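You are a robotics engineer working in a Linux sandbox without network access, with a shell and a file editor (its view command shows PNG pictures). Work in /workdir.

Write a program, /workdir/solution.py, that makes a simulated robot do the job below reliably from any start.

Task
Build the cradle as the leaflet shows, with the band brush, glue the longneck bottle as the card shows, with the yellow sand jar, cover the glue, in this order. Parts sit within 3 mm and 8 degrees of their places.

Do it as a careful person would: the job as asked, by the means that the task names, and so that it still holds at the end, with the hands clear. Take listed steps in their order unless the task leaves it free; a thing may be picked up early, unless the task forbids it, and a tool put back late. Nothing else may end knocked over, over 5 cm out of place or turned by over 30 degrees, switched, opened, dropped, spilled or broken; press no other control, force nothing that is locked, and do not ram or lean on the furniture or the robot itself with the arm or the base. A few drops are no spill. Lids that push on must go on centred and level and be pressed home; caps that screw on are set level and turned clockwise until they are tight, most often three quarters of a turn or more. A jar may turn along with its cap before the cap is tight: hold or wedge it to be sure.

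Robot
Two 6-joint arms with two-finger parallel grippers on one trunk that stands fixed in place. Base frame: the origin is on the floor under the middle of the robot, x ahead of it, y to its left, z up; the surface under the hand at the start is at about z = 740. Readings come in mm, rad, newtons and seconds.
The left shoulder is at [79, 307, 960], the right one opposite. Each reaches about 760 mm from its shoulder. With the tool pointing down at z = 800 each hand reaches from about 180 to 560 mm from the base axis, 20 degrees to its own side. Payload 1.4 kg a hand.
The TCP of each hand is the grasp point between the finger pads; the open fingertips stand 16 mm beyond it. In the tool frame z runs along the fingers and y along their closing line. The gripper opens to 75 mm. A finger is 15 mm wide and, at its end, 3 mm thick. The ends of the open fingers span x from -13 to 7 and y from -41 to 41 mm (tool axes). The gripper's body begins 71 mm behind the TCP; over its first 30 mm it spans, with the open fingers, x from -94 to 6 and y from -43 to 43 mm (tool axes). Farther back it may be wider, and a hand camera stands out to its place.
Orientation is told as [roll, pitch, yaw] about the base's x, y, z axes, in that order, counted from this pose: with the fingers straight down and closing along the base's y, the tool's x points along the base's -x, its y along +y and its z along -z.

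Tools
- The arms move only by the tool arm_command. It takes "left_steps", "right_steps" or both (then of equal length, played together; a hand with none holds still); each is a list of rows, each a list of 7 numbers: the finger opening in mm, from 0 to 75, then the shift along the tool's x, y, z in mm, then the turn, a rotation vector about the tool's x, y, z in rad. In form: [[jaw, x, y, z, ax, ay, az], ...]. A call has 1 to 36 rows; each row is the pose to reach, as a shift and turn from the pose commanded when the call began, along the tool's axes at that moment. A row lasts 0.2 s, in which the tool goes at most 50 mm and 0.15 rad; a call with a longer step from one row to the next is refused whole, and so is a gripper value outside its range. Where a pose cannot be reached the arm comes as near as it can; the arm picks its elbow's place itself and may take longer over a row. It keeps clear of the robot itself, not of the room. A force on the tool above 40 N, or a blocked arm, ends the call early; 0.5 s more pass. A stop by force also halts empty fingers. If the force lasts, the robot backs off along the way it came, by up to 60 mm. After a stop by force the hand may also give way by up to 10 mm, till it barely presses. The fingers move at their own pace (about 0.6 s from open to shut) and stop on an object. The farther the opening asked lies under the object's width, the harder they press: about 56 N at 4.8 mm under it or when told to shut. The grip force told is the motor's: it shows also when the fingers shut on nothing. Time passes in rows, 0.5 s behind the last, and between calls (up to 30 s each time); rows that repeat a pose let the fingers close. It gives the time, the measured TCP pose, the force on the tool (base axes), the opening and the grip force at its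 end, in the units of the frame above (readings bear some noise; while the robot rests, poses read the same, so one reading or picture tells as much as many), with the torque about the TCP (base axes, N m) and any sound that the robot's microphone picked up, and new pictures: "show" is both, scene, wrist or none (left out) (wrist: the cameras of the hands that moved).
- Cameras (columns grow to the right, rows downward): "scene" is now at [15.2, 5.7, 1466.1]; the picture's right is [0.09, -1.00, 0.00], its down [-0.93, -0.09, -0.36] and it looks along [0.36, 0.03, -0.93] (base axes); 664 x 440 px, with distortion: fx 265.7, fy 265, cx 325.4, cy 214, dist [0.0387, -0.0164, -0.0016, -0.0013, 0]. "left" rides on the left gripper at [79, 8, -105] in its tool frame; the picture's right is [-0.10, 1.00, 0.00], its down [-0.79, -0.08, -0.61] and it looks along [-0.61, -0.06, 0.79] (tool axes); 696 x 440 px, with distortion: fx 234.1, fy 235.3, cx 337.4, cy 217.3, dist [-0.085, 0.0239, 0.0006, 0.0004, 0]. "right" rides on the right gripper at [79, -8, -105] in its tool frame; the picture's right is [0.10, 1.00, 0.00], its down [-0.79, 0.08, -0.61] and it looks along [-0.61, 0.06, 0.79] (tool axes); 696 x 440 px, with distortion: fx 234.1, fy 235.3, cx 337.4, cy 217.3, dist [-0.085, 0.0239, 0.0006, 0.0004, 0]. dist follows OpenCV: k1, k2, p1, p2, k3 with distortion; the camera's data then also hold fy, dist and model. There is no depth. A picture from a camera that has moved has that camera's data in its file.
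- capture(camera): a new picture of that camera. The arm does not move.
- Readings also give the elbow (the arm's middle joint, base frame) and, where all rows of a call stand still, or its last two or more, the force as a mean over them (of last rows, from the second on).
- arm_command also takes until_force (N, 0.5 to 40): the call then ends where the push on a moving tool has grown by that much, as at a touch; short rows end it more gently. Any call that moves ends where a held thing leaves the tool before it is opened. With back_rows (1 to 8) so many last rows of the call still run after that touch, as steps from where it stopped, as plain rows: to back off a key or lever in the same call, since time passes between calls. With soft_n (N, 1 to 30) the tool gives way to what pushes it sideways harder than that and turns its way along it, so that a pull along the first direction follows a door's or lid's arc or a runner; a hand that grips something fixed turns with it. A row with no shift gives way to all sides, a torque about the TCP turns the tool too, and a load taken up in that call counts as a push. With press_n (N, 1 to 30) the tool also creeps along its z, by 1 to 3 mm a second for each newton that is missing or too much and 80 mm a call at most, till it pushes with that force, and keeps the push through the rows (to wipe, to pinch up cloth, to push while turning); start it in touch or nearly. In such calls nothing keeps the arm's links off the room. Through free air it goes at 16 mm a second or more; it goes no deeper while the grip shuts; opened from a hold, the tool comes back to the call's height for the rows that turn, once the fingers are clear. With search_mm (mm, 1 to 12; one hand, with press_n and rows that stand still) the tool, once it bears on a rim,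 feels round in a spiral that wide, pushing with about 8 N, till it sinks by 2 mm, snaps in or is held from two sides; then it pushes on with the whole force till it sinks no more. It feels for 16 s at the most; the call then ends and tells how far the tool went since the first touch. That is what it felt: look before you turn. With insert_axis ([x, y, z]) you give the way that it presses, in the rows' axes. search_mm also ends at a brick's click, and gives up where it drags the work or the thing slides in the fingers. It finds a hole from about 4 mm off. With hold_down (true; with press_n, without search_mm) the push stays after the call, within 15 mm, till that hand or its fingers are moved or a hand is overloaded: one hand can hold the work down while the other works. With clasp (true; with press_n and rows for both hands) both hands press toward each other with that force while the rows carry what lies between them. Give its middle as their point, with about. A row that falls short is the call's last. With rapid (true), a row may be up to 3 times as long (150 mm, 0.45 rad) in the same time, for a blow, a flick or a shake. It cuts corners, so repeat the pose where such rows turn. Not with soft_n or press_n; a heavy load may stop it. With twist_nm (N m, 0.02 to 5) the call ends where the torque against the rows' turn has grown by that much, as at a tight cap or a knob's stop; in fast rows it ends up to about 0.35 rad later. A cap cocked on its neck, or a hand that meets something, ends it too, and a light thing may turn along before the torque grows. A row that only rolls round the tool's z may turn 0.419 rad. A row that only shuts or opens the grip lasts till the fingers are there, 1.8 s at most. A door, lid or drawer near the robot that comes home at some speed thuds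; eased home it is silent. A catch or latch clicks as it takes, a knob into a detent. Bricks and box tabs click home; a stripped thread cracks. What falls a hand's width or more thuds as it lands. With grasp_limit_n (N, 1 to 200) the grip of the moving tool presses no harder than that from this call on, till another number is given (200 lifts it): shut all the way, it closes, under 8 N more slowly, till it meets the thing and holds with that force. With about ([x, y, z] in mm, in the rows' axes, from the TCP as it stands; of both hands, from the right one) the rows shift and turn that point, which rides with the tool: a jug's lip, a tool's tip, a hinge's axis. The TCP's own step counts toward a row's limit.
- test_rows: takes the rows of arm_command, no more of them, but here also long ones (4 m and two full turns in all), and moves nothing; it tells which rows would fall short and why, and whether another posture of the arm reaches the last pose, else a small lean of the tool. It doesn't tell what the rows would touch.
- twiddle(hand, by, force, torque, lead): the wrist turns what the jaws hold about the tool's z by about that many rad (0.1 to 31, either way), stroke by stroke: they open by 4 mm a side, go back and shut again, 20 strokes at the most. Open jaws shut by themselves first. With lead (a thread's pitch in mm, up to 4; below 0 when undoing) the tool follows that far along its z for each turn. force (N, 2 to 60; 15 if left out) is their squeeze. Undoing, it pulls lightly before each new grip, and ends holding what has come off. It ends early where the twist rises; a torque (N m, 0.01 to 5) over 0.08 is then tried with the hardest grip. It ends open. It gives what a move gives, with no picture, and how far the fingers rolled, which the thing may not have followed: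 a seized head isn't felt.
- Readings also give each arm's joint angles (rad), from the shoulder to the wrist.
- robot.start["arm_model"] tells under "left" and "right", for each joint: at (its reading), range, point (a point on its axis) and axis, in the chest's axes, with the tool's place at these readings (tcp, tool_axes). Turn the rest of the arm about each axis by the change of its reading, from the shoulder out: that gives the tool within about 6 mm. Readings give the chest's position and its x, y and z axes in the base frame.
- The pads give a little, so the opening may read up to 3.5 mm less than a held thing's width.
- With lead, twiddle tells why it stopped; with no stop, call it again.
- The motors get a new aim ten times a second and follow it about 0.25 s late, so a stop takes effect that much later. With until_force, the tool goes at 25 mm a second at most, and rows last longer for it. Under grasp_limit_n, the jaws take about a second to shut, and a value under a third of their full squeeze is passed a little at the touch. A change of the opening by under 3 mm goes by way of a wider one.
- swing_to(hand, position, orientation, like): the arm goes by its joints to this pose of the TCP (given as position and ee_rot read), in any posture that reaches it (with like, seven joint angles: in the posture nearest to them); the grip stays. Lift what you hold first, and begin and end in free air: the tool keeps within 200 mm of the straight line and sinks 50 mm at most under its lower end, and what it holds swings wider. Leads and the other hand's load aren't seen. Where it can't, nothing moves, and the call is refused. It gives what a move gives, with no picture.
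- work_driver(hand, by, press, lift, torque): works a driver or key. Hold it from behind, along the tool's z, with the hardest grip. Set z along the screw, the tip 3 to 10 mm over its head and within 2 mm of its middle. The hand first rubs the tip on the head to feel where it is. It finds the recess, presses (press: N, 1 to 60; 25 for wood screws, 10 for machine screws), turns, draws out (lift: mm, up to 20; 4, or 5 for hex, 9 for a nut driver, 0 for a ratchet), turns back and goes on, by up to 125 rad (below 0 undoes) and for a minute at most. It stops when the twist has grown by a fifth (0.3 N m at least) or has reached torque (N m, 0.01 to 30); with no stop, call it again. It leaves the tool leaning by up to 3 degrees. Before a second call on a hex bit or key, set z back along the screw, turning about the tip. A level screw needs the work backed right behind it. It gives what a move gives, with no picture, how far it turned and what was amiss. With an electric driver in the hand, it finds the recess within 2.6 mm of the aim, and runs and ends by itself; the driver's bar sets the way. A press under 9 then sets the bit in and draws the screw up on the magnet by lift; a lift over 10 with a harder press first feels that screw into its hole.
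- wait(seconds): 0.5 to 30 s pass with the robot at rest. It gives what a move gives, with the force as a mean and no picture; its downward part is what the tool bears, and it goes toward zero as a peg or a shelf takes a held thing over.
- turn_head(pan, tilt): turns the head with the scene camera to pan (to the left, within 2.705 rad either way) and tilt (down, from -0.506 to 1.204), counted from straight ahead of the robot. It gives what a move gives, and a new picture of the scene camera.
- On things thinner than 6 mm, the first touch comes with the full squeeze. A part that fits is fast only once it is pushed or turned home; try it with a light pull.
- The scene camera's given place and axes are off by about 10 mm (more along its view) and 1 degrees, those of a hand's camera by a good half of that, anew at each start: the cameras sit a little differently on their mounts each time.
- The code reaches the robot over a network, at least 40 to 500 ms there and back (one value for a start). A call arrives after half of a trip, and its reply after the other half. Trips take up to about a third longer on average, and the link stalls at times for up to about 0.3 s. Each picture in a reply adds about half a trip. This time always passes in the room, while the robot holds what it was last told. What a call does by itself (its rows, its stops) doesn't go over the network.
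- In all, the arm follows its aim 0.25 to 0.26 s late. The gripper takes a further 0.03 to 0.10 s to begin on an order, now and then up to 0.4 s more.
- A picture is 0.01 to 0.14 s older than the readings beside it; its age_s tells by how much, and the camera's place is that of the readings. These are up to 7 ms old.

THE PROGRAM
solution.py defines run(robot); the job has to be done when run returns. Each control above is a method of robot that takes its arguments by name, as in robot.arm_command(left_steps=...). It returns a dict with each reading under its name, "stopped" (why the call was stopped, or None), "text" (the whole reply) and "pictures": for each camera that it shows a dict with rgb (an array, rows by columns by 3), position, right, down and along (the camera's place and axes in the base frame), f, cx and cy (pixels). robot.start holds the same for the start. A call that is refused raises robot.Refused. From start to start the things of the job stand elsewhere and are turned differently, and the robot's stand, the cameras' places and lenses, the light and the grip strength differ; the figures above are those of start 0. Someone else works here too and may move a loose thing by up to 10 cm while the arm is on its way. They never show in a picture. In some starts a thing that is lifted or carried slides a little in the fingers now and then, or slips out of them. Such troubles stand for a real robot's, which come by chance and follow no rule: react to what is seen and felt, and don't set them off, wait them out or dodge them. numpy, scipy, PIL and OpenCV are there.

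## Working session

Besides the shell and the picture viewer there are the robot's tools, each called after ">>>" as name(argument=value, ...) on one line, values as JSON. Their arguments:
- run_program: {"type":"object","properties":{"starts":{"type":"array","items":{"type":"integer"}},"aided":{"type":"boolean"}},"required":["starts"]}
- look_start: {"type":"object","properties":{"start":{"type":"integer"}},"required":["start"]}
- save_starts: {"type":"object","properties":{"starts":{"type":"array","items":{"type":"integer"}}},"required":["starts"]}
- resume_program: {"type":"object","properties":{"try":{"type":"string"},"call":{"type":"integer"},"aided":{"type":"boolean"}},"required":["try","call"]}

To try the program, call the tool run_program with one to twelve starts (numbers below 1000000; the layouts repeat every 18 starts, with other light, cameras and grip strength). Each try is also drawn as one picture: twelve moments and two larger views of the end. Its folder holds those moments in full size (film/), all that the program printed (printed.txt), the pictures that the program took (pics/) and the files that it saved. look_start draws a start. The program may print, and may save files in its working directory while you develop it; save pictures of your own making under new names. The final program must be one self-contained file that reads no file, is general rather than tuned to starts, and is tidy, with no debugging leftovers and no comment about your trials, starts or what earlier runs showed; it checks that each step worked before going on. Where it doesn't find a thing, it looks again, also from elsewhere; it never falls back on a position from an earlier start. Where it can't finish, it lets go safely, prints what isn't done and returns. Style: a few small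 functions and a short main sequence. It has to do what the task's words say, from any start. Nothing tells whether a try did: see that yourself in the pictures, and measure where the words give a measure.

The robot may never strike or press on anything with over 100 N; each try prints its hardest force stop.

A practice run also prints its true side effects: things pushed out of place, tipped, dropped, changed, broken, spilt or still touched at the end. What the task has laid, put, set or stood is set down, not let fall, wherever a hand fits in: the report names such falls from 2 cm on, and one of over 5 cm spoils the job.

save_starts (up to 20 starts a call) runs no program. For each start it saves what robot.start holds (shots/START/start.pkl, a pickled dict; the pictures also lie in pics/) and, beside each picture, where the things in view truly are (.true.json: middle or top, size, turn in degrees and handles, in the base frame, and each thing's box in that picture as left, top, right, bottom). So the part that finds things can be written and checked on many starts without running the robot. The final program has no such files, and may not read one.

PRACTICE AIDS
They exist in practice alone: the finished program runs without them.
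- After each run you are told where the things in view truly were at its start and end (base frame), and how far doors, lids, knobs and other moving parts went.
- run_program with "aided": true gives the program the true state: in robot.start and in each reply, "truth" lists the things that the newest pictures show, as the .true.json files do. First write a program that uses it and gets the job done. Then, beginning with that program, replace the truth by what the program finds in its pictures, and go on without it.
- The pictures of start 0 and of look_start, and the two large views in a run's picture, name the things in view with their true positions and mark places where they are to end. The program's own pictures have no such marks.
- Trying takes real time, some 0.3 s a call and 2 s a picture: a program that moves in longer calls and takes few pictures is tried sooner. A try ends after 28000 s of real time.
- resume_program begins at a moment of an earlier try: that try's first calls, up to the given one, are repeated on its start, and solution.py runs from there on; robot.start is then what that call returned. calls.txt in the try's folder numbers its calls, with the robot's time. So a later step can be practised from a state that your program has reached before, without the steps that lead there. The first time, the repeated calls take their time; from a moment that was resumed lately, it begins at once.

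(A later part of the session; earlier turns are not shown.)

```bash
cd /workdir; cat src/j_glue.py src/k_main.py
```

```text
# ---------------------------------------------------------------- turning the bottle

STROKE = 52


def at_knob(bed, crank_place, lean=8):
    return bed.pose @ shift(*apply(crank_place, (65, 27.2, 0))) @ rx(-lean) @ ry(25) @ DOWN


def crank_sweep(bed):
    """Poses that span what the hand goes through as it turns the crank."""
    return [at_knob(bed, CRANK_PLACE @ rx(roll), lean) for roll in (0, 90, 180, 270) for lean in (8, 8 + STROKE)]


def reserve_sweep(bench):
    """From now on the right arm keeps clear of where the left one turns the crank."""
    bench.left.sweep = [bench.left.straight(pose, pose)[0] for pose in crank_sweep(bench.bed)]


def see_crank(bench):
    picture = bench.left.look()
    picture.fit(bench.bed, bench.fork, bench.pan)
    if not refit(bench.crank, [picture], np.array([3, 1, 1, 0.4, 0.01, 0.01])):
        raise Trouble("the crank is not where it was")
    print('   crank', rel(CRANK_PLACE, bench.crank.local), truth_in_bed(bench))  # DEBUG


def follow_knob(bench):
    """Places the crank by the hand that holds its knob."""
    place = inv(bench.bed.pose) @ bench.left.tool.pose @ inv(bench.knob_grip)
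    bench.crank.assume(bench.bed, shift(place[0, 3], 0, CRANK_PLACE[2, 3]) @ rx(roll_of(place)), (1, 0.4, 0.4, 0.08, 0.005, 0.005))
    print('   follow', rel(CRANK_PLACE, place))  # DEBUG
    return place[0, 3] - CRANK_PLACE[0, 3]


def centre_bottle(bench):
    """Nudges the held knob along the bottle's axis, a little harder each time, until the bottle is in its place."""
    arm, bed, way = bench.left, bench.bed, -np.sign(follow_knob(bench))
    home = CRANK_PLACE @ rx(roll_of(bench.crank.local)) @ bench.knob_grip
    for force in np.arange(0.8, 4, 0.3):
        arm.press(bed.pose @ home, (0, 0, 0), way * force * bed.pose[:3, 0])
        arm.look().fit(bed, bench.fork, bench.pan)
        if way * follow_knob(bench) > -1.1:
            break
    arm.follow([arm.angles])


def hold_knob(bench):
    """Pinches the crank's knob with the hand rolled back for a stroke, and pushes back a bottle that has crept."""
    arm, bed, crank = bench.left, bench.bed, bench.crank

    def at(lean=8, back=0):
        return at_knob(bed, crank.local, lean) @ shift(z=-back)

    if arm.jaw > 0:
        space, hovers = Space(arm, opening=32), [(lean / 10 - back / 3, (lean, back)) for lean in (8, 25, 40) for back in (35, 27)]
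        hover = easiest(hovers, lambda hover: space.strain(at(*hover)), "come near the crank")
        travel(arm, at(*hover), 32)
        see_crank(bench)
        arm.trim(at(*hover), within=3)
    arm.grip(26)
    arm.slide(at(), pace=0.6)
    see_crank(bench)
    if abs(apply(inv(at()), arm.tool.place)[1]) < 10:
        arm.trim(at(), loose=arm.tool.pose[:3, 2], within=0.9)
        arm.grip(0, grasp_limit_n=15)
    if abs(arm.opening - 13) > 3:
        raise Trouble("missed the crank's knob")
    bench.knob_grip = inv(crank.pose) @ arm.tool.pose
    if follow_knob(bench) > 2:
        centre_bottle(bench)


def leave_knob(bench):
    if bench.left.jaw == 0:
        let_go(bench.left, 35)


def cranking(bench, start, angle, rows):
    """The way that rolls the hand which holds the knob about the bottle's axis."""
    poses = [bench.bed.pose @ CRANK_PLACE @ rx(roll) @ bench.knob_grip for roll in start - np.linspace(0, angle, rows + 1)[1:]]
    return np.array([bench.left.straight(pose, pose)[-1] for pose in poses])


def turn_bottle(bench):
    bench.left.follow(cranking(bench, roll_of(bench.crank.local), STROKE, 12), 0.5)
    follow_knob(bench)


# ---------------------------------------------------------------- glue and sand

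TIP = np.array([-91.5, 0, 0])
WHITE_LINE, BLUE_BAND = 153, 184.7
BAND_MIDDLE = (WHITE_LINE + BLUE_BAND) / 2
LINE = WHITE_LINE + 4, BLUE_BAND - 4
PORTIONS, LAST_TILT = 9, 130


def neck_top(bench, along):
    """The top of the bottle's neck at this length, in the bed's axes."""
    radius = np.interp(along, (152, 162, 184.7), (18, 17, 15.2))
    return apply(inv(bench.bed.pose) @ bench.bottle.pose, (along, 0, 0)) + radius * UP


def standing(yaw, lean):
    """The pose of the brush with its tip on the origin."""
    return rz(yaw) @ ry(lean - 90) @ shift(*-TIP)


def is_wet(picture, brush):
    """Whether the dark bristles are pale with glue."""
    share = picture.colour_share("pale", apply(brush.pose, np.linspace((-87, 0, 0), (-77, 0, 0), 12)))
    print('   bristles', share)  # DEBUG
    return share > 0.4


def dip(arm, jar):
    """Dips the bristles into the glue, unless they meet the jar's rim."""
    brush, space = arm.held, Space(arm, [jar])
    stances = [shift(-back, 0, height) @ standing(0, lean) for back, height, lean in ((70, 130, 45), (0, 110, 15), (2, 80, 15), (5, 52, 15))]

    def poses(yaw):
        return shift(*jar.place) @ rz(yaw) @ stances @ inv(brush.local)

    yaw = easiest([(0, yaw) for yaw in ALL_ROUND], lambda yaw: space.strain(*poses(yaw)), "dip the brush")
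    travel(arm, poses(yaw)[0])
    picture = arm.look()
    if not refit(jar, [picture], spread(5, 0.1, 0.1, 0)):
        raise lose(jar)
    view, above, mouth, deep = poses(yaw)
    arm.slide(above, mouth)
    went_in = norm(apply(brush.pose, TIP) - apply(mouth @ brush.local, TIP)) < 8
    print('   mouth', apply(brush.pose, TIP) - apply(mouth @ brush.local, TIP))  # DEBUG
    if went_in:
        arm.slide(deep)
    arm.slide(above, view, pace=0.35)
    if not went_in:
        raise lose(jar)


def zigzag(bench, stance):
    """Draws the brush to and fro along the top of the band through one stroke of the crank, and learns how it drags."""
    arm, bed, brush, roll = bench.right, bench.bed, bench.brush, roll_of(bench.crank.local)

    def at(along, height=1):
        return bed.pose @ shift(*neck_top(bench, along) + height * UP) @ stance @ inv(brush.local)

    stops = [LINE[1] - 4, *LINE, *LINE]
    arm.slide(at(stops[0], 8), at(stops[0]), pace=0.15)
    for step, (start, end) in enumerate(zip(stops, stops[1:])):
        way, push = paced(arm.straight(at(start), at(start)) + arm.straight(at(start), at(end)), 0.08), bench.pushes[step % 2]
        crank_way = cranking(bench, roll - step * STROKE / 4, STROKE / 4, len(way))
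        if arm.send(arm.steps(way, (apply(brush.local, TIP), bed.pose[:3, :3] @ push)), bench.left.steps(crank_way))["stopped"]:
            raise Trouble("a stroke of the brush was stopped")
        follow_knob(bench)
        miss = neck_top(bench, end) - apply(inv(bed.pose) @ brush.pose, TIP)
        push[:2] = np.clip(push[:2] + (0.12, 0.02) * np.clip(miss[:2], -4, 4), (-2, -0.6), (2, 0.6))
        print('   stroke', end, -miss.round(1), push.round(2))  # DEBUG
        bench.glued.append((bench.time, roll_of(bench.crank.local)))
    arm.slide(at(stops[0], 8))


def glue_part(bench):
    """Dips the brush and glues as much of the band as one dip is good for."""
    bed, brush, top = bench.bed, bench.brush, shift(*neck_top(bench, BAND_MIDDLE))
    seats = [top @ standing(yaw, lean) for yaw in range(-50, -19, 10) for lean in (15, 22)]
    arm = fetch(bench, brush, bed.pose @ seats)
    dip(arm, bench.glue_jar)
    stance = inv(top) @ bring(arm, bed, seats, shift(z=22))
    if not is_wet(measure(arm, bed), brush):
        raise Trouble("the brush took no glue")
    for _ in range(2):
        hold_knob(bench)
        zigzag(bench, stance)
    leave_knob(bench)


def is_glued(bench, age):
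    """Whether strokes of no more than this age have gone all round."""
    rolls = np.sort([roll % 360 for moment, roll in bench.glued if bench.time - moment < age])
    return len(rolls) > 0 and np.diff(rolls, append=rolls[0] + 360).max() < 21


def glue_band(bench):
    """Glues the band all round, and lays the brush back on its rests."""
    arm, brush, tray = bench.right, bench.brush, bench.bottle_tray
    glance(bench)
    rests = BRUSH_REST @ brush.twins
    reserve_sweep(bench)
    if brush.parent not in (tray, arm.tool):
        put_down(fetch(bench, brush, tray.pose @ rests), tray, rests)
    while not is_glued(bench, 430):
        if len(bench.glued) > 100:
            raise Trouble("the bottle does not turn")
        glue_part(bench)
    if arm.held:
        put_down(arm, tray, rests)


def pouring(bench, way, tilt):
    """The pose of the sand jar that is tipped over the neck; `way` is the direction of the stream and the side of the lip."""
    lip = neck_top(bench, BAND_MIDDLE - 1) + (20 + 85 * max(0, np.cos((tilt - 10) * DEG))) * UP
    throw = 12 + 0.15 * max(0, tilt - 112)
    return bench.bed.pose @ shift(*lip) @ rz(way[0]) @ shift(-throw) @ ry(tilt) @ shift(-21.5, 0, -77.3) @ rz(way[1])


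def pour_ways(bench, grip):
    """The options of pouring with the jar in this grip, and their strain."""
    space, ways = Space(bench.right, [bench.sand_jar], 46, bench.left.sweep), itertools.product((-120, -105, -90, 90, 105, 120), ALL_ROUND)
    options = [(cost + abs(way[0] - 90) / 40, way) for way in ways if (cost := slant(pouring(bench, way, 90) @ grip)) < 3]
    return options, lambda way: space.strain(*[pouring(bench, way, tilt) @ grip for tilt in (LAST_TILT, 100, 60, 25)])


def sand_in_pan(picture, pan):
    """The share of the pan's visible floor that is yellow."""
    floor, eye = apply(pan.pose, np.mgrid[-27:28:2, -48:49:2, 2:3].reshape(3, -1).T), picture.camera.place
    return picture.colour_share("yellow", floor[~hidden(floor - eye, pan.room.triangles(but=(pan, pan.parent)) - eye)])


def free_jar(bench):
    """Moves the sand jar if there is no room to grip it for pouring; returns the strain of pouring, by grip."""
    jar = bench.sand_jar
    park(bench.left)
    reserve_sweep(bench)
    costs = {round(grip.pose[2, 2], 2): cheapest(*pour_ways(bench, grip.pose))[0] - grip.cost for grip in jar.grips[:2]}

    def onward(grip):
        return costs[round(grip.pose[2, 2], 2)]

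    print('   costs', costs, cheapest(*gripping(bench.right, jar, jar.grips, any_way, 60))[0])  # DEBUG
    if cheapest(*gripping(bench.right, jar, jar.grips, onward, 60))[0] > min(costs.values()) + 12:
        move_aside(bench, jar)
    return onward


def pick_jar(bench):
    jar = bench.sand_jar
    grasp(bench.right, jar, jar.grips, free_jar(bench), 60)
    bench.jar_home = jar.pose
    take(bench.right, jar, 60)


def pour_sand(bench):
    """Tips the jar over the band again and again, a little further each time, and turns the bottle on in between."""
    arm, jar = bench.right, bench.sand_jar
    if not (bench.sanded or is_glued(bench, 650)):
        empty_hands(bench)
        glue_band(bench)
    if arm.held is not jar:
        pick_jar(bench)
    way = easiest(*pour_ways(bench, inv(jar.local)), "pour the sand")
    print('   way', way)  # DEBUG

    def at(tilt):
        return pouring(bench, way, tilt) @ inv(jar.local)

    def has_run():
        picture = arm.look()
        picture.fit(*bench.bed.with_load())
        if not refit(jar, [picture], SLIDE, arm.tool):
            raise Trouble("the sand jar is not seen in the hand")
        print('   sand', bench.tilt, sand_in_pan(picture, bench.pan), inv(jar.local)[:3, 3])  # DEBUG
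        return sand_in_pan(picture, bench.pan) > 0.05

    travel(arm, at(25), pace=0.5)
    watch(arm)
    measure(arm, bench.bed)
    print('   jar', rel(np.eye(4), inv(jar.local)))  # DEBUG
    hold_knob(bench)
    while len(bench.sanded) < PORTIONS:
        done, rest = len(bench.sanded), LAST_TILT - bench.tilt
        if rest < 4 and not done:
            raise Trouble("no sand comes out of the jar")
        bench.tilt += min(1.4 * 1.1 ** done, rest / (PORTIONS - done)) if done else 1.4
        arm.slide(*map(at, np.linspace(25, bench.tilt, 10)), pace=0.4)
        arm.rest(3)
        arm.slide(*map(at, np.linspace(bench.tilt, 25, 10)), pace=0.6)
        if has_run():
            bench.sanded.append(roll_of(bench.crank.local))
            turn_bottle(bench)
            hold_knob(bench)

# ---------------------------------------------------------------- the job

def choose_site(bench):
    """Where the cradle has room and both hands can work at it, and the loose things that are in the way there."""
    model = copy.deepcopy(bench, {id(bench.robot): bench.robot})
    left, bed, crank, loose = model.left, model.bed, model.crank, (bench.sand_jar, bench.crank, bench.pan)
    for part, seat, *_ in (*cradle_parts(model), (crank, CRANK_PLACE), (model.sand_jar, NOWHERE)):
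        part.parent, part.local = bed, seat
    free, bare = Space(bench.left, [bench.bed, bench.table, *loose]), Space(left, bed.with_load(), 25)

    def in_the_way(site):
        return [thing for thing in loose if (abs(apply(inv(site) @ thing.pose, thing.solid.points)) < (168, 90, 99)).all(1).any()
                or thing is bench.sand_jar and max(norm(thing.place - pose[:3, 3]) for pose in (site, bench.bed.pose)) < 195]

    def strain(site):
        bed.local = site
        cost = Space(left, [crank], 26).strain(*crank_sweep(bed), *crank_sweep(bed) @ shift(z=-27))
        if cost < np.inf:
            cost += min(bare.strain(pose, up(38, pose), pose @ BACK) for pose in model.stop.pose @ [grip.pose for grip in model.stop.grips])
        if cost < np.inf:
            left.sweep = list(map(left.solve, crank_sweep(bed)))
            cost += placing(left, crank, crank.pose @ shift(35) @ ROLLED, 0)(crank.grips[0])
            cost += min(cheapest(*pour_ways(model, grip.pose))[0] for grip in model.sand_jar.grips[:2])
        print('     try', site[:2, 3], round(heading(site[:, 0])), round(cost, 1))  # DEBUG
        return max(1, cost - 7)

    sites = [shift(x, y, TABLE + 16) @ rz(yaw) for x in range(300, 451, 10) for y in range(-180, 141, 10) for yaw in range(38, 71, 4)]
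    site = easiest([(30 / min(room, 30) + norm(site[:3, 3] - bench.bed.place) / 60 + 5 * len(in_the_way(site)), site)
                    for site in sites if (room := room_at(bench, free, bench.bed, site)) > 5], strain, "place the bed")
    print('   site', site[:2, 3], heading(site[:, 0]), room_at(bench, free, bench.bed, site), [t.name for t in in_the_way(site)])  # DEBUG
    return site, in_the_way(site)


def set_bed(bench):
    """Turns the bed so that the crank will face the left hand, in stages if one grip will not do."""
    empty_hands(bench)
    glance(bench)
    bench.site, in_the_way = choose_site(bench)
    for thing in in_the_way:
        move_aside(bench, thing)
    for _ in range(3):
        move_bed(bench, bed_stage(bench))
        park(*bench.arms)
        if misfit(bench.bed, bench.bed.pose, bench.site) < 12:
            return
    raise Trouble("the bed has not come to its site")


def settle_bottle(bench):
    """Leaves the bottle in its place along its axis, however it was pushed or has crept."""
    hold_knob(bench)
    if abs(follow_knob(bench)) > 1.6:
        centre_bottle(bench)
    leave_knob(bench)
    see_crank(bench)
    if not sits(bench.bottle, bench.bed.pose @ BOTTLE_SEAT, 2.5):
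        raise Trouble("the bottle does not sit in its place")


def get_clear(bench):
    """Draws both hands back from their work, and sees what they still hold."""
    for arm in sorted(bench.arms, key=lambda arm: bool(arm.held)):
        thing, haven, arm.haven = arm.held, arm.haven, None
        away = haven is not None and norm(arm.tool.place - haven[:3, 3]) > 8
        arm.rest(3)
        if thing and arm.opening < 1.2:
            thing.assume(None, shift(*thing.place[:2], TABLE) @ thing.rests[0], thing.slack)
            thing.lost, arm.held = True, None
        if arm.held:
            arm.slide(haven if away else arm.tool.pose)
            watch(arm)
            refit(thing, [arm.look(), arm.other.look()], 4 * SLIDE, arm.tool)
            thing.lost = False
        elif away:
            let_go(arm)
        arm.regain()
    park(*[arm for arm in bench.arms if not arm.held])


def empty_hands(bench):
    """Sets down what the hands hold: a tool in its place if that can be done, anything else aside."""
    for arm in bench.arms:
        with contextlib.suppress(NoWay):
            if arm.held is bench.brush:
                put_down(arm, bench.bottle_tray, BRUSH_REST @ ROLLED)
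            if arm.held is bench.sand_jar and bench.jar_home is not None:
                put_down(arm, bench.table, [bench.jar_home @ rz(yaw) for yaw in (-15, 0, 15)])
        if arm.held:
            put_aside(bench, arm)
        park(arm)


def persist(bench, step, *arguments):
    """Does a step; after a trouble it gets clear, finds what is lost and tries again, in time with a new grip.  Tells if it worked."""
    troubles = []
    while len(troubles) < 7:
        try:
            if troubles:
                get_clear(bench)
            if len(troubles) == 4 or troubles[-2:] == [NoWay] * 2:
                empty_hands(bench)
            for thing in bench.room.frames:
                if getattr(thing, "lost", False) and step is not empty_hands:
                    find(bench, thing)
            step(bench, *arguments)
            return True
        except (Trouble, bench.robot.Refused) as trouble:
            print("Trouble:", trouble)
            troubles.append(type(trouble))
            troubled(bench)  # DEBUG
    return False


def job(bench):
    return [("find the things", survey),
            ("lay out the bed", set_bed),
            *[(f"set the {part[0].name}", set_part, *part) for part in cradle_parts(bench)],
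            ("press the crank in", set_crank),
            ("centre the bottle", settle_bottle),
            ("make room at the sand jar", free_jar),
            ("glue the band", glue_band),
            ("cover the glue with sand", pour_sand),
            ("leave the bottle in its place", settle_bottle),
            ("put the sand jar back", empty_hands)]


def run(robot):
    bench = Bench(robot)
    steps = job(bench)
    while steps and persist(bench, *steps[0][1:]):
        steps.pop(0)
    if steps:
        persist(bench, get_clear)
        persist(bench, empty_hands)
        print("Not done:", ", ".join(step[0] for step in steps))
```

```bash
cd /workdir; cat src/f_bench.py src/g_handle.py
```

```text
# ---------------------------------------------------------------- things and their grips

Grip = collections.namedtuple("Grip", "cost pose width opening")
ALONG, ACROSS, ALL_ROUND = (0, 180), (90, -90), range(0, 360, 10)
ONE_WAY, EITHER_WAY = [np.eye(4)], [np.eye(4), rz(180)]
ROLLED, SPUN = [rx(roll) for roll in ALL_ROUND], [rz(yaw) for yaw in ALL_ROUND]


def grips(place, width, yaws, pitches=range(-40, 41, 10), rolls=(0,), backs=(0,), play=16, cost=0):
    """Grips down the z axis of a place: rolled about a round thing's axis, pitched about the closing line, drawn back."""
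    return [Grip(cost + (pitch / 35) ** 2 + (back - backs[0]) / 2, place @ rx(roll) @ rz(yaw) @ ry(pitch) @ shift(z=back) @ DOWN,
                 width, min(75, width + play)) for roll, yaw, pitch, back in itertools.product(rolls, yaws, pitches, backs)]


def edge_grips(place, width, yaws, back):
    """Grips across a plate that lies on either face."""
    return [grip for side in (90, -90) for grip in grips(place @ ry(side), width, yaws, (-10, 0, 10), backs=(back, back + 2))]


def patch(colour, corner, opposite):
    """Points in a box of a thing that show this colour."""
    return colour, np.add(corner, RANDOM.random((20, 3)) * np.subtract(opposite, corner))


FLAT, LOOSE = spread(8, 0.05, 0.02, 5), spread(5, 7, 7, 6)
ON_FOOT_OR_FACE = [np.eye(4), shift(z=4) @ ry(90)]


class Thing(Frame):
    """A thing on the table.

    It lies in one of its `rests`, give or take `slack`, and looks the same in all its `twins` poses.
    Its `spare` grips only serve to get at a better one.  While it is `lost`, its place is a mere guess;
    it counts as found where a picture agrees with it better than `sure`.
    """

    def __init__(self, room, name, solid, patches=(), grips=(), spare=(), rests=ONE_WAY, slack=LOOSE,
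                 twins=EITHER_WAY, weight=0.2, middle=(0, 0, 0), sure=0.35):
        super().__init__(room, name, solid)
        self.patches, self.grips, self.spare, self.rests, self.slack = patches, grips, spare, rests, slack
        self.twins, self.weight, self.middle, self.sure, self.lost = twins, weight, middle, sure, False

    def with_load(self):
        """The thing and all that it bears."""
        return [self] + [part for other in self.room.frames if other.parent is self for part in other.with_load()]


class Bench:
    """The robot, all things of the job, and how far the job has got."""

    def __init__(self, robot):
        self.robot, self.room = robot, Room()
        self.arms = self.left, self.right = Arm(robot, self.room, "left", 1), Arm(robot, self.room, "right", -1)
        self.left.other, self.right.other = self.right, self.left
        self.head, self.table_corners, self.site = Camera(self.room, "head"), None, None
        self.add_cradle_parts(functools.partial(Thing, self.room))
        self.add_other_things(functools.partial(Thing, self.room))
        self.knob_grip, self.jar_home, self.glued, self.sanded, self.tilt = None, None, [], [], 111
        self.pushes = np.array([(-0.9, 0, -1.5), (0.7, 0, -1.5)])

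    @property
    def time(self):
        return max(arm.reply["time_s"] for arm in self.arms)

    def hands_for(self, thing):
        return {self.crank: [self.left], self.brush: [self.right], self.sand_jar: [self.right]}.get(thing, self.arms)

    def add_cradle_parts(self, thing):
        steep = range(-30, 31, 15)
        self.bed = thing("bed", BED, [patch("brown", (-145, -68, 0), (145, 68, 0))],
                         grips(shift(-3.5, 0, 8), 30, ACROSS, range(-30, 31, 10), play=8),
                         rests=[shift(z=16)], slack=FLAT, twins=ONE_WAY, weight=4, middle=(-4, 0, -8))
        self.cheeks = [thing("cheek", CHEEK, [patch("wood", (0, -38, 10), (0, 38, 27))], grips(shift(z=31), 9, ACROSS),
                             [grip for y in (32, -32) for grip in edge_grips(shift(0, y, 21), 41.7, ACROSS, 12)],
                             ON_FOOT_OR_FACE) for _ in range(2)]
        self.rollers = [thing("roller", ROLLER, [patch("red", (-38, -5, 0), (38, 5, 0))],
                              grips(shift(), 22, ALONG, steep, ALL_ROUND, (3, 7, 10)), rests=[shift(z=11)],
                              twins=[way @ roll for way in EITHER_WAY for roll in ROLLED], weight=0.4) for _ in range(2)]
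        self.pan = thing("pan", PAN, [patch("grey", (-25, -45, 15), (25, 45, 15))],
                         [grip for way in EITHER_WAY for grip in grips(way @ shift(30.4, 0, 22), 3, ACROSS, backs=(5,))
                          + grips(way @ shift(0, 51.4, 22), 3, ALONG, backs=(5,))], weight=0.4, sure=0.56)
        self.guard = thing("guard", GUARD, [patch("white", (0, -33, 20), (0, 33, 88))], grips(shift(z=72), 5, ACROSS),
                           edge_grips(shift(z=30), 74.2, ALONG, 14), ON_FOOT_OR_FACE)
        self.fork = thing("fork", FORK, [patch("wood", (0, -25, 12), (0, 25, 48))], grips(shift(z=42), 9, ACROSS),
                          edge_grips(shift(z=20), 59.6, ALONG, 12), ON_FOOT_OR_FACE)
        self.stop = thing("end stop", STOP, [patch("wood", (0, -19, 12), (0, 19, 46))], grips(shift(z=70), 10, ACROSS),
                          edge_grips(shift(z=30), 47.4, ALONG, 12), ON_FOOT_OR_FACE)
        self.bottle = thing("bottle", BOTTLE, [patch("green", (10, -12, 0), (150, 12, 0))],
                            grips(shift(90), 60, ALONG, (-15, 0, 15), ALL_ROUND) + grips(shift(90), 60, ALONG, (-30, 30), ALL_ROUND, cost=6),
                            rests=[shift(z=30)], twins=ROLLED, weight=2, middle=(95, 0, 0))
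        by_collar = [grip for x, yaw, pitch, backs in ((24.5, 0, -15, (6, 9)), (27.4, 0, -30, (6, 9)),
                                                       (29.5, 180, -22, (8, 10.5)), (28, 180, -30, (8, 10.5)))
                     for grip in grips(shift(x), 23.6, [yaw], [pitch], ALL_ROUND, backs)]
        otherwise = (grips(shift(63, 27.2), 13.6, [0], (0, 15, 30), ALL_ROUND, (0, 10))
                     + grips(shift(66, 27.2), 13.6, [180], (-15, -30, -45), ALL_ROUND, (11,), cost=4)
                     + [grip for roll in ROLLED for grip in grips(shift(24.2) @ roll, 48.3, ACROSS, [0], backs=(8,), cost=15)]
                     + grips(shift(26), 23.6, ALONG, (-45, -30, -15, 30, 45), ALL_ROUND, (8,), cost=15))
        self.crank = thing("crank", CRANK, [patch("red", (53, 25, 0), (70, 29, 0)), patch("wood", (43, 0, 0), (46, 30, 0)),
                                            patch("brown", (17, -6, 0), (38, 6, 0))],
                           by_collar, otherwise,
                           [shift(z=14) @ rx(roll) for roll in (-5, 185, 45, 135)] + [shift(z=7) @ ry(-40) @ rx(-90)],
                           np.array([5, 5, 6, 0.3, 0.2, 0.1]), ONE_WAY, sure=0.45)

    def add_other_things(self, thing):
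        self.brush = thing("brush", BRUSH, [patch("teal", (-48, 0, 0), (70, 0, 0))],
                           grips(shift(-6), 7.6, [0], [25], ALL_ROUND, (3, 14.5)),
                           [grip for x in (-40, 0, 40) for grip in grips(shift(x), 7, ALONG, (-20, 0, 20), ALL_ROUND, (13.5,))],
                           [shift(z=4)], twins=ROLLED)
        self.glue_jar = thing("glue jar", GLUE_JAR, [patch("white", (-20, -20, 70), (20, 20, 80))], slack=FLAT, twins=SPUN)
        self.sand_jar = thing("sand jar", SAND_JAR, [patch("yellow", (-15, -15, 0), (15, 15, 10))],
                              grips(shift(z=57), 45.6, ALL_ROUND, (50, 56)), grips(shift(z=60), 45.6, ALL_ROUND, (0, -25, -50)),
                              slack=FLAT, twins=SPUN, weight=1.3, middle=(0, 0, 30))
        self.parts_tray = thing("parts tray", tray(149.5), [patch("dark", (-120, -140, 6), (120, 40, 6))], slack=FLAT, twins=ONE_WAY)
        self.bottle_tray = thing("bottle tray", tray(80), [patch("dark", (-120, -72, 6), (120, -10, 6))], slack=FLAT, twins=ONE_WAY)
        self.leaflet = thing("leaflet", sign(210, 260, 30), [patch("white", (0.58 * z, -200, z), (0.58 * z, 200, z)) for z in (12, 250)])
        self.card = thing("card", sign(120, 208, 30), [patch("green", (0.58 * z, 30, z), (0.58 * z, 100, z)) for z in (32, 120)])
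        self.fixtures = thing("fixtures", (block(-200, 155, -430, 430, 0, 897)
                                           + block(-200, 45, -100, 100, 0, 1600).see_through()).unmarked())
        self.table = thing("table", block(0, 2000, -2000, 2000, 0, TABLE).unmarked())
        self.fixtures.local = self.table.local = np.eye(4)
# ---------------------------------------------------------------- handling things

BACK = shift(z=-45)
SLIDE = np.array([2.5, 0.3, 5, 1 * DEG, 3 * DEG, 1 * DEG])


def lose(thing, why="is not where it should be"):
    """Notes that the thing has to be looked for, and returns the trouble to raise."""
    thing.lost = True
    return Trouble(f"the {thing.name} {why}")


def slant(pose):
    """The cost of a pose of the tool whose closing line is not level."""
    return 6 * pose[2, 1] ** 2 + 9 * (pose[2, 2] > -0.2)


def near_things(arm, thing):
    """The thing and those that rest on the same support within sight."""
    support = thing.parent if isinstance(thing.parent, Thing) else thing
    return [thing] + [other for other in thing.room.frames if other is not thing and support in (other, other.parent)
                      and norm(other.place - arm.tool.place) < 260]


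def refit(thing, pictures, doubt, about=None):
    """Fits a thing that has most likely stayed where it was, but may have moved by about `doubt`; tells if it was seen.

    From one side the crank looks alike at several rolls, so these are tried too.
    """
    room, most = thing.room, 0
    start = best = room.state()
    rolls = [(0.1, 1, 1, roll) for roll in range(40, 360, 40) if thing.solid is CRANK]
    for handicap, moved, order, roll in [(0, 0.1, 1, 0), (0.06, 1, 1, 0), (0.06, 1, -1, 0), *rolls]:
        room.restore(start)
        thing.local = thing.local @ rx(roll)
        thing.doubt(doubt * moved, about)
        thing.doubt((0, 0, 0, 0.3 * bool(roll), 0, 0))
        shares = [picture.fit(*thing.with_load()) for picture in pictures[::order]]
        share = (max(shares) + np.mean(shares)) / 2 - handicap
        if share > max(most, 0.65 * bool(roll)):
            most, best = share, room.state()
            if roll: print('   ALIAS', roll, share)  # DEBUG
        if most > 0.75 - handicap:
            break
    room.restore(best)
    return most > 0


def any_way(_):
    return 0


def placing(arm, thing, seats, lift):
    """A function that tells for a grip the strain at the handiest of these seats."""
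    space = functools.cache(lambda width: Space(arm, [thing], width + 10, arm.other.sweep))

    def strain(grip):
        options = [(slant(pose), pose) for pose in seats @ grip.pose if slant(pose) < 3]
        return cheapest(options, lambda pose: space(grip.width).strain(up(7, pose), up(lift, pose), up(7, pose) @ BACK))[0]
    return strain


def gripping(arm, thing, grips, onward, lift):
    """The options of these grips and their strain, with the strain of what follows."""
    coming = functools.cache(lambda opening: Space(arm, [thing] * (thing.solid is BED), opening))
    holding = functools.cache(lambda width: Space(arm, [thing], width))
    pose, lying = thing.pose, thing is not arm.other.held

    def strain(grip):
        tool = pose @ grip.pose
        cost = coming(grip.opening).strain(tool, tool @ shift(z=-50), up(lift, tool))
        return cost + onward(grip) if cost < np.inf and holding(grip.width).strain(tool) < np.inf else np.inf
    return [(grip.cost + cost, grip) for grip in grips if (cost := lying * slant(pose @ grip.pose)) < 3], strain


def approach(arm, thing, grips, onward, lift):
    """Brings the open hand near the thing and looks where it is now; returns the handiest grip."""
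    expected, grip = thing.pose, easiest(*gripping(arm, thing, grips, onward, lift), f"grip the {thing.name}")
    views = [(-rise / 5 - jaw / 3, (up(rise, expected @ grip.pose @ shift(z=-50)), jaw))
             for rise in (0, 20, 40) for jaw in (75, grip.opening)]
    travel(arm, *easiest(views, lambda view: Space(arm, opening=view[1]).strain(view[0]), f"come near the {thing.name}"))
    picture = arm.look()
    picture.fit(*near_things(arm, thing))
    print('   moved', thing.name, round(misfit(thing, thing.pose, expected)))  # DEBUG
    if not refit(thing, [picture], spread(4, 2, 2, 4)) or misfit(thing, thing.pose, expected) > 20:
        raise lose(thing)
    if misfit(thing, thing.pose, expected) > 5:
        return easiest(*gripping(arm, thing, grips, onward, lift), f"grip the {thing.name} where it is")
    return cheapest(*gripping(arm, thing, [other for other in grips if other.cost < grip.cost + 8], onward, lift))[1] or grip


def grasp(arm, thing, grips, onward=any_way, lift=0):
    """Shuts the fingers on a thing, looking at it on the way.  If a finger lands on something, it is lifted and aimed anew."""
    grip = approach(arm, thing, grips, onward, lift)
    print('   grip', arm.name, thing.name, grip.width, grip.pose[:3, 3], grip.pose[:3, 2], grip.pose[:3, 0])  # DEBUG

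    def at(back):
        return thing.pose @ grip.pose @ shift(z=-back)

    def is_short():
        print('   short', rel(at(0), arm.tool.pose)[:3])  # DEBUG
        return apply(inv(at(5)), arm.tool.place)[2] < 0

    travel(arm, at(45), grip.opening)
    picture = arm.look()
    if not picture.fit(thing) and picture.in_view(thing) > 0.3:
        raise lose(thing)
    arm.slide(at(35), at(0), pace=0.15)
    arm.look().fit(thing)
    if is_short():
        arm.slide(arm.tool.pose @ shift(z=-8))
        arm.trim(at(14), loose=arm.tool.pose[:3, 2])
        arm.slide(at(0), pace=0.08)
    arm.trim(at(0), loose=arm.tool.pose[:3, 2], within=0.9)
    if is_short():
        raise lose(thing, "stops the fingers")
    arm.grip(0, grasp_limit_n=50)
    if arm.opening < 1 or abs(arm.opening - grip.width + 1) > 4:
        raise lose(thing)


def take(arm, thing, lift=0):
    thing.attach(arm.tool)
    thing.doubt(spread(1, 1, 1, 1.5), arm.tool)
    arm.held = thing
    if lift:
        arm.slide(up(lift, arm.tool.pose))


def let_go(arm, back=45):
    """Stops pushing, opens the fingers and draws them back as far as the arm can."""
    arm.held = None
    arm.follow([arm.angles])
    arm.jaw = min(75, arm.opening + 13)
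    arm.send(arm.steps([arm.angles] * 4))
    space, poses = Space(arm), [arm.tool.pose @ shift(z=-back * share) for share in (1, 0.8, 0.6, 0.4)]
    rooms = [-np.inf if (angles := arm.solve(pose, -0.08)) is None else min(0, space.clearance(angles)) for pose in poses]
    arm.slide(poses[np.argmax(rooms)] if max(rooms) > -np.inf else up(20, arm.tool.pose), pace=0.3, margin=-0.08)
    if np.argmax(rooms) or rooms[0] < 0: print('   rooms', np.round(rooms))  # DEBUG
    arm.haven = None


def release(arm, support):
    arm.held.attach(support)
    arm.held.doubt(spread(1.5, 3, 2, 1.5))
    let_go(arm)


def hand_over(giver, onward):
    """Passes the held thing to the other hand in the air, if there is a way; tells if it did."""
    thing, taker, readings, space = giver.held, giver.other, giver.joints.readings, Space(giver)
    costs = {id(grip): onward(grip) for grip in thing.grips}
    useful = [grip._replace(cost=grip.cost + costs[id(grip)]) for grip in thing.grips if costs[id(grip)] < np.inf]

    def strain(pose):
        cost = space.strain(pose, pose @ shift(z=-60))
        if cost < np.inf:
            giver.joints.readings = giver.solve(pose) - giver.joints.local
            cost += cheapest(*gripping(taker, thing, useful, any_way, 0))[0]
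            giver.joints.readings = readings
        return cost

    offers = [(0, shift(410, 0, 980) @ rz(-giver.side * way) @ ry(-lean) @ rz(spin) @ DOWN)
              for way in (50, 90) for lean in (50, 80) for spin in range(-135, 136, 45)]
    offer = cheapest(offers, strain)[1]
    if offer is None:
        return False
    travel(giver, offer)
    thing.doubt(SLIDE / 2, giver.tool)
    grasp(taker, thing, useful)
    take(taker, thing)
    let_go(giver, 55)
    park(giver)
    return True


def pick_up(bench, thing, plans, lift):
    """Lifts the thing by the handiest plan: an arm, its grips, and the strain of what follows.  Returns that plan."""
    plan, jar = cheapest(plans, lambda plan: cheapest(*gripping(plan[0], thing, *plan[1:], lift))[0])[1], bench.sand_jar
    if plan is None:
        if thing is not jar and norm(apply(thing.pose, thing.solid.points) - jar.place, axis=1).min() < 85:
            move_aside(bench, jar)
        raise lose(thing, "lies where no hand can pick it up")
    grasp(plan[0], thing, *plan[1:], lift)
    take(plan[0], thing, 4 if thing.solid is BED else lift)
    return plan


def fetch(bench, thing, seats, lift=35):
    """Gets the thing into a hand, held so that it can go to one of the seats; returns that arm.

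    If it cannot be picked up like that, it is handed over, or else laid where it is easier to grip.
    """
    arm = next((arm for arm in bench.arms if arm.held is thing), None)
    if arm in bench.hands_for(thing):
        return arm
    onward = {arm: placing(arm, thing, np.array(seats), lift) for arm in bench.hands_for(thing)}
    if arm is None:
        plans = [(0, (arm, thing.grips, onward[arm])) for arm in onward]
        plans += [(15 if arm.other in onward else 30, (arm, thing.spare, any_way)) for arm in bench.arms]
        arm, grips, _ = pick_up(bench, thing, plans, lift)
        if grips is thing.grips:
            return arm
    if arm.other in onward and hand_over(arm, onward[arm.other]):
        return arm.other
    put_aside(bench, arm)
    raise lose(thing, "had to be laid down for a better grip")


def measure(arm, support):
    """Finds where the held thing is against its support, from both hands' cameras."""
    pictures = [arm.look(), arm.other.look()]
    if not refit(support, pictures, spread(3, 0.1, 0.1, 1)):
        raise lose(support)
    if not refit(arm.held, pictures, SLIDE, arm.tool):
        raise Trouble(f"the {arm.held.name} is not seen in the hand")
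    return pictures[0]


def bring(arm, support, seats, hover):
    """Carries the held thing near the handiest of its seats, with the other hand watching; returns that seat."""
    thing, grip = arm.held, inv(arm.held.local)
    space, base = Space(arm, [thing], arm.opening + 10, arm.other.sweep), support.pose

    def strain(seat):
        home = up(7, base @ seat @ grip)
        return space.strain(base @ hover @ seat @ grip, home, home @ shift(z=-30))

    seat = easiest([(slant(base @ seat @ grip), seat) for seat in seats], strain, f"bring the {thing.name}")
    travel(arm, base @ hover @ seat @ grip)
    watch(arm)
    return seat


def put_down(arm, support, seats):
    """Sets the held thing down in the handiest of these seats."""
    thing = arm.held

    def at(seat, height):
        return up(height, support.pose @ seat @ inv(thing.local))

    space = Space(arm, [thing], arm.opening + 13)
    seat = easiest([(slant(at(seat, 0)) + seat[2, 3] / 2, seat) for seat in seats],
                   lambda seat: space.strain(at(seat, 3), at(seat, 40), at(seat, 3) @ BACK), f"put the {thing.name} down")
    travel(arm, at(seat, 40))
    picture = arm.look()
    picture.fit(support)
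    refit(thing, [picture], SLIDE, arm.tool)
    arm.slide(at(seat, 10))
    arm.trim(at(seat, 10))
    arm.slide(at(seat, -1), pace=0.06)
    release(arm, support)


def room_at(bench, space, thing, pose):
    """How far a thing in this pose is from the table's edges and from what else is in the space."""
    points, reach = apply(pose, thing.solid.points), norm(thing.solid.points, axis=1).max()
    return min(space.distances(points).min(), ((pose[:2, 3] - bench.table_corners) * [[1], [-1]]).min() - 0.6 * reach - 10)


def put_aside(bench, arm):
    """Sets the held thing down on a free spot of the table, away from the cradle's site, where it is easy to grip."""
    thing, space, hold = arm.held, Space(arm, [bench.table]), Grip(0, inv(arm.held.local), arm.opening + 3, 0)

    def cost(pose):
        from_site = min(norm(apply(inv(site) @ pose, thing.solid.points)[:, :2], axis=1).min() for site in (bench.site, bench.bed.pose))
        room = min(room_at(bench, space, thing, pose), 2 * from_site - 300, 70)
        return norm((pose - thing.pose)[:2, 3]) / 40 + (70 - room) ** 2 / 400 + 99 * (room < 5)

    def seats(pose):
        return np.array([up(TABLE + gap - apply(pose @ twin, thing.solid.edges[:, 0])[:, 2].min(), pose @ twin)
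                         for twin in (ROLLED if thing is bench.crank else thing.twins) for gap in (0, 5)])

    def later(hand, pose):
        extra, grips = (0, thing.grips) if hand in bench.hands_for(thing) else (10, thing.spare)
        return cheapest([(extra + grip.cost, grip) for grip in grips], placing(hand, thing, up(-7, pose[None]), 60))[0]

    def strain(pose):
        now = placing(arm, thing, up(-4, seats(pose)), 44)(hold)
        return now + (now < np.inf and min(30, *[later(hand, pose) for hand in bench.arms]))

    poses = [shift(x, y * arm.side, TABLE) @ rz(yaw) @ rest for x in range(230, 501, 30) for y in range(-60, 481, 30)
             for yaw in range(0, 360, 360 if thing.twins is SPUN else 90) for rest in thing.rests[:2]]
    pose = easiest([option for option in zip(map(cost, poses), poses) if option[0] < 99], strain, f"put the {thing.name} aside")
    print('   aside', thing.name, thing.place, pose[:3, 3], heading(pose[:, 0]), time.process_time())  # DEBUG
    put_down(arm, bench.table, seats(pose))
    thing.lost = True


def move_aside(bench, thing):
    plans = [(20 * (arm not in bench.hands_for(thing)), (arm, [*thing.grips, *thing.spare], any_way)) for arm in bench.arms]
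    put_aside(bench, pick_up(bench, thing, plans, 50)[0])
    find(bench, thing)
    park(*bench.arms)
```

>>> resume_program(try="034_start209", call=415, aided=true)

```text
start 209: the program ran to its end; ended at 904 s after 18 calls; force stops 0; side effects: none; picture: runs/035_start209/film.png
truly, at the start (base frame, mm): cradle bed middle [495.0, 55.0, 748.0], turned -90.0 degrees; roller cheek middle [546.0, 489.0, 767.0], turned -82.0 degrees; roller cheek middle [554.0, 435.0, 767.0], turned -82.0 degrees; rubber roller middle [372.0, 432.0, 762.0], turned -43.0 degrees; rubber roller middle [427.0, 440.0, 762.0], turned -43.0 degrees; end stop middle [561.0, 380.0, 789.0], turned -82.0 degrees; neck fork middle [569.0, 321.0, 780.0], turned -82.0 degrees; catch pan middle [423.0, 308.0, 757.0], turned -82.0 degrees; sand guard middle [475.0, 446.0, 794.0], turned -82.0 degrees; longneck bottle middle [582.0, -252.0, 779.0], turned 110.0 degrees; crank cork middle [508.0, -367.0, 759.0], turned -129.0 degrees; band brush middle [510.0, -210.0, 765.0], turned 89.0 degrees; yellow sand jar middle [396.0, -244.0, 779.0], turned -125.0 degrees; cradle parts tray middle [485.0, 385.0, 761.0], turned -82.0 degrees; glue jar middle [404.0, -354.0, 787.0], turned 78.0 degrees; bottle and brush tray middle [554.0, -253.0, 761.0], turned -91.0 degrees
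truly, at the end (base frame, mm): cradle bed middle [442.0, 32.0, 748.0], turned 62.0 degrees; roller cheek middle [387.0, -72.0, 767.0], turned -118.0 degrees; roller cheek middle [431.0, 11.0, 767.0], turned -118.0 degrees; rubber roller middle [388.0, -18.0, 776.0], turned -28.0 degrees; rubber roller middle [431.0, -41.0, 776.0], turned 152.0 degrees; end stop middle [376.0, -91.0, 789.0], turned -118.0 degrees; neck fork middle [484.0, 111.0, 780.0], turned -118.0 degrees; catch pan middle [462.0, 69.0, 757.0], turned -118.0 degrees; sand guard middle [406.0, 98.0, 794.0], turned -118.0 degrees; longneck bottle middle [434.0, 18.0, 809.0], turned -28.0 degrees; crank cork middle [497.0, 140.0, 797.0], turned 152.0 degrees; band brush middle [509.0, -211.0, 765.0], turned 89.0 degrees; yellow sand jar middle [396.0, -244.0, 779.0], turned -125.0 degrees; cradle parts tray middle [485.0, 385.0, 761.0], turned -82.0 degrees; bottle and brush tray middle [553.0, -254.0, 761.0], turned -91.0 degrees; bottle cradle leaflet middle [790.0, 122.0, 873.0], turned -97.0 degrees
```

```bash
cd /workdir; cat runs/035_start209/printed.txt | cut -c1-300 | tail -30; cat runs/035_start209/calls.txt | tail -20 | cut -c1-200
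```

```text
414 878.7 s arm_command
415 879.6 s arm_command
416 880.8 s arm_command
417 881.7 s arm_command
418 884.6 s arm_command
419 885.5 s arm_command
420 887.1 s arm_command
421 888.0 s arm_command
422 889.5 s arm_command
423 890.4 s arm_command
424 892.1 s arm_command
425 893.0 s arm_command
426 894.8 s arm_command
427 896.2 s arm_command
428 897.1 s arm_command
429 898.3 s arm_command
430 899.2 s arm_command
431 901.0 s arm_command
432 902.7 s arm_command
433 903.6 s arm_command
```

```bash
cd /workdir; ls runs/035_start209/; cat runs/035_start209/out.txt | cut -c1-330 | tail -30
```

```text
calls.txt
ck_2.pkl
film
film.png
fit001.jpg
fit002.jpg
fit003.jpg
fit004.jpg
fit005.jpg
fit006.jpg
fit007.jpg
fit008.jpg
fit009.jpg
fit010.jpg
fit011.jpg
fits.pkl
log.pkl
out.txt
pics
printed.txt
solution.py
threads [{'OPENBLAS_NUM_THREADS': '1', 'OMP_NUM_THREADS': '1'}, 1, 1, 1]
===== settle_bottle  [2 t=882] cpu 1 wall 11.9
  easiest come near the crank -9.59
  fit1 [4 t=886] bed+fork 3 0.85  moved [-1.3  0.2  0.7 -0.   0.1 -0.1] truth [ 2.   2.2 -0. ]
  fit2 [4 t=886] crank+bottle 2 0.76  moved [-4.9  0.1 -0.4 -3.2  0.2  0.1] truth [2.6 2.4 0.1]
   crank [ -4.91  -0.31  -0.11 -82.9    0.17  -0.07] [array([-19.2,   0. ,  -0. ]), array([117.2,   0.6, -12. ])]
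  fit3 [8 t=890] bed+fork 3 0.85  moved [ 0.5 -0.8  0.7 -0.   0.1  0.2] truth [ 2.   2.2 -0. ]
  fit4 [8 t=890] crank+bottle 2 0.68  moved [-0.2  0.2 -0.  -0.2  0.  -0. ] truth [2.5 2.5 0.2]
  fit5 [8 t=890] crank+bottle 2 0.68  moved [-0.2  0.4 -0.1 -0.1  0.  -0.1] truth [2.5 2.5 0.5]
  fit6 [8 t=890] crank+bottle 2 0.68  moved [-0.2  0.4 -0.1 -0.1  0.  -0.1] truth [2.5 2.5 0.5]
  fit7 [8 t=890] crank+bottle 2 0.53  moved [-0.1  0.3 -0.4 -3.9 -0.1 -0.1] truth [ 8.5 -0.7 -2.7]
   crank [ -5.01  -0.31  -0.26 -83.07   0.18  -0.11] [array([-19.2,   0.1,  -0. ]), array([117.2,   0.6, -12. ])]
   follow [ -5.01  -0.31  -0.26 -83.07   0.18  -0.11]
   follow [ -5.01  -0.31  -0.26 -83.07   0.18  -0.11]
   follow [ -5.01  -0.31  -0.26 -83.07   0.18  -0.11]
  fit8 [13 t=897] bed+fork 3 0.80  moved [-0.8  1.2  0.1  0.1  0.  -0.1] truth [ 2.   2.2 -0. ]
   follow [ -1.04   0.85  -0.53 -83.14   0.12  -0.08]
  fit9 [18 t=904] bed+fork 3 0.82  moved [-1.7  0.6  1.   0.1  0.1 -0.1] truth [ 2.1  2.3 -0. ]
  fit10 [18 t=904] crank+bottle 2 0.75  moved [ 0.1  0.1 -0.1 -0.4  0.1  0.2] truth [2.  2.9 0.1]
  fit11 [18 t=904] crank+bottle 2 0.75  moved [ 0.1  0.2 -0.1 -0.4  0.2  0.4] truth [2.  3.  0.4]
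   crank [ -0.91  -0.05  -0.09 -83.57   0.15   0.06] [array([-16.1,   0.6,  -0. ]), array([121.2,   1.6, -12. ])]
[('cradle be', [442.0, 32.0, 748.0], 62.0), ('end stop', [376.0, -91.0, 789.0], -118.0), ('longneck ', [434.0, 18.0, 809.0], -28.0), ('crank cor', [497.0, 140.0, 797.0], 153.0)]
END calls 18 t 903.6 cpu 3 wall 13
```

```bash
cd /workdir; cat dev/seats.py; python3 dev/seats.py 34 2>&1 | cut -c1-260 | tail -30
```

```text
from lib import *
S={'roller cheek':[(-117.6,0),(-24.6,0)],'rubber roller':[(-71.1,-24),(-71.1,24)],'catch pan':[(42.1,0)],'end stop':[(-136.6,0)],'neck fork':[(89.1,0)],'sand guard':[(42.1,62.1)],'longneck bottle':[(-14.6,0)]}
for d in sorted(glob.glob(f'/workdir/runs/{int(sys.argv[1]):03d}_*')):
    L=pickle.load(open(d+'/log.pkl','rb')); T={}
    for x in L[-25:]:
        for n in {t['name'] for t in x.get('truth') or []}: T[n]=[t for t in x['truth'] if t['name']==n]
    if 'cradle bed' not in T: continue
    F=pickle.load(open(d+'/fits.pkl','rb')); R=dict(F[max(F)]['poses'])['bed'][:3,:3]; B=np.array(T['cradle bed'][0]['centre']); o=[]
    for n,s in S.items():
        for t in T.get(n,[]):
            p=(np.array(t['centre'])-B)@R; e=min((p[:2]-q for q in s),key=norm)
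            if norm(e)>1.3 or n in('end stop','longneck bottle'): o.append(f"{n.split()[-1]} {e[0]:.1f},{e[1]:.1f},z{t['centre'][2]:.0f}")
    print(d[-3:],'done' if 'Not done' not in open(d+'/out.txt').read() else 'NOT',' | '.join(o)[:150])
198 done roller 0.9,-1.7,z776 | stop -0.5,-0.8,z789 | bottle -0.1,-1.1,z809
201 done stop -0.1,1.0,z789 | bottle 0.7,0.1,z809
203 done cheek -0.3,2.6,z767 | roller -0.1,2.2,z776 | roller -0.6,2.0,z776 | stop 0.1,3.6,z789 | bottle -0.4,1.1,z809
205 done roller 1.1,0.9,z776 | stop 0.5,1.3,z789 | bottle -1.1,0.8,z809
206 done roller -1.3,0.8,z776 | stop -0.8,0.1,z789 | bottle -0.8,1.1,z809
207 done stop 0.0,0.9,z789 | bottle 0.2,0.1,z809
208 done roller 1.3,-0.5,z776 | pan 0.4,1.6,z757 | stop 0.1,-0.5,z789 | bottle 0.7,0.4,z809
209 done pan -0.9,-1.0,z757 | stop -0.3,0.5,z789 | bottle -0.2,0.3,z809
210 done cheek -0.1,1.7,z767 | roller 1.1,0.9,z776 | stop 0.5,1.3,z789 | bottle 1.2,0.7,z809
212 done roller 1.7,0.9,z776 | stop 0.5,1.1,z789 | fork 0.4,-1.3,z780 | guard 0.9,-1.0,z794 | bottle 1.1,-0.4,z809
214 NOT roller -1.5,1.2,z776 | stop -3.3,0.6,z789 | bottle -5.7,0.3,z809
215 done stop 0.2,0.6,z789 | guard -0.0,-3.3,z794 | bottle -0.1,0.6,z809
```

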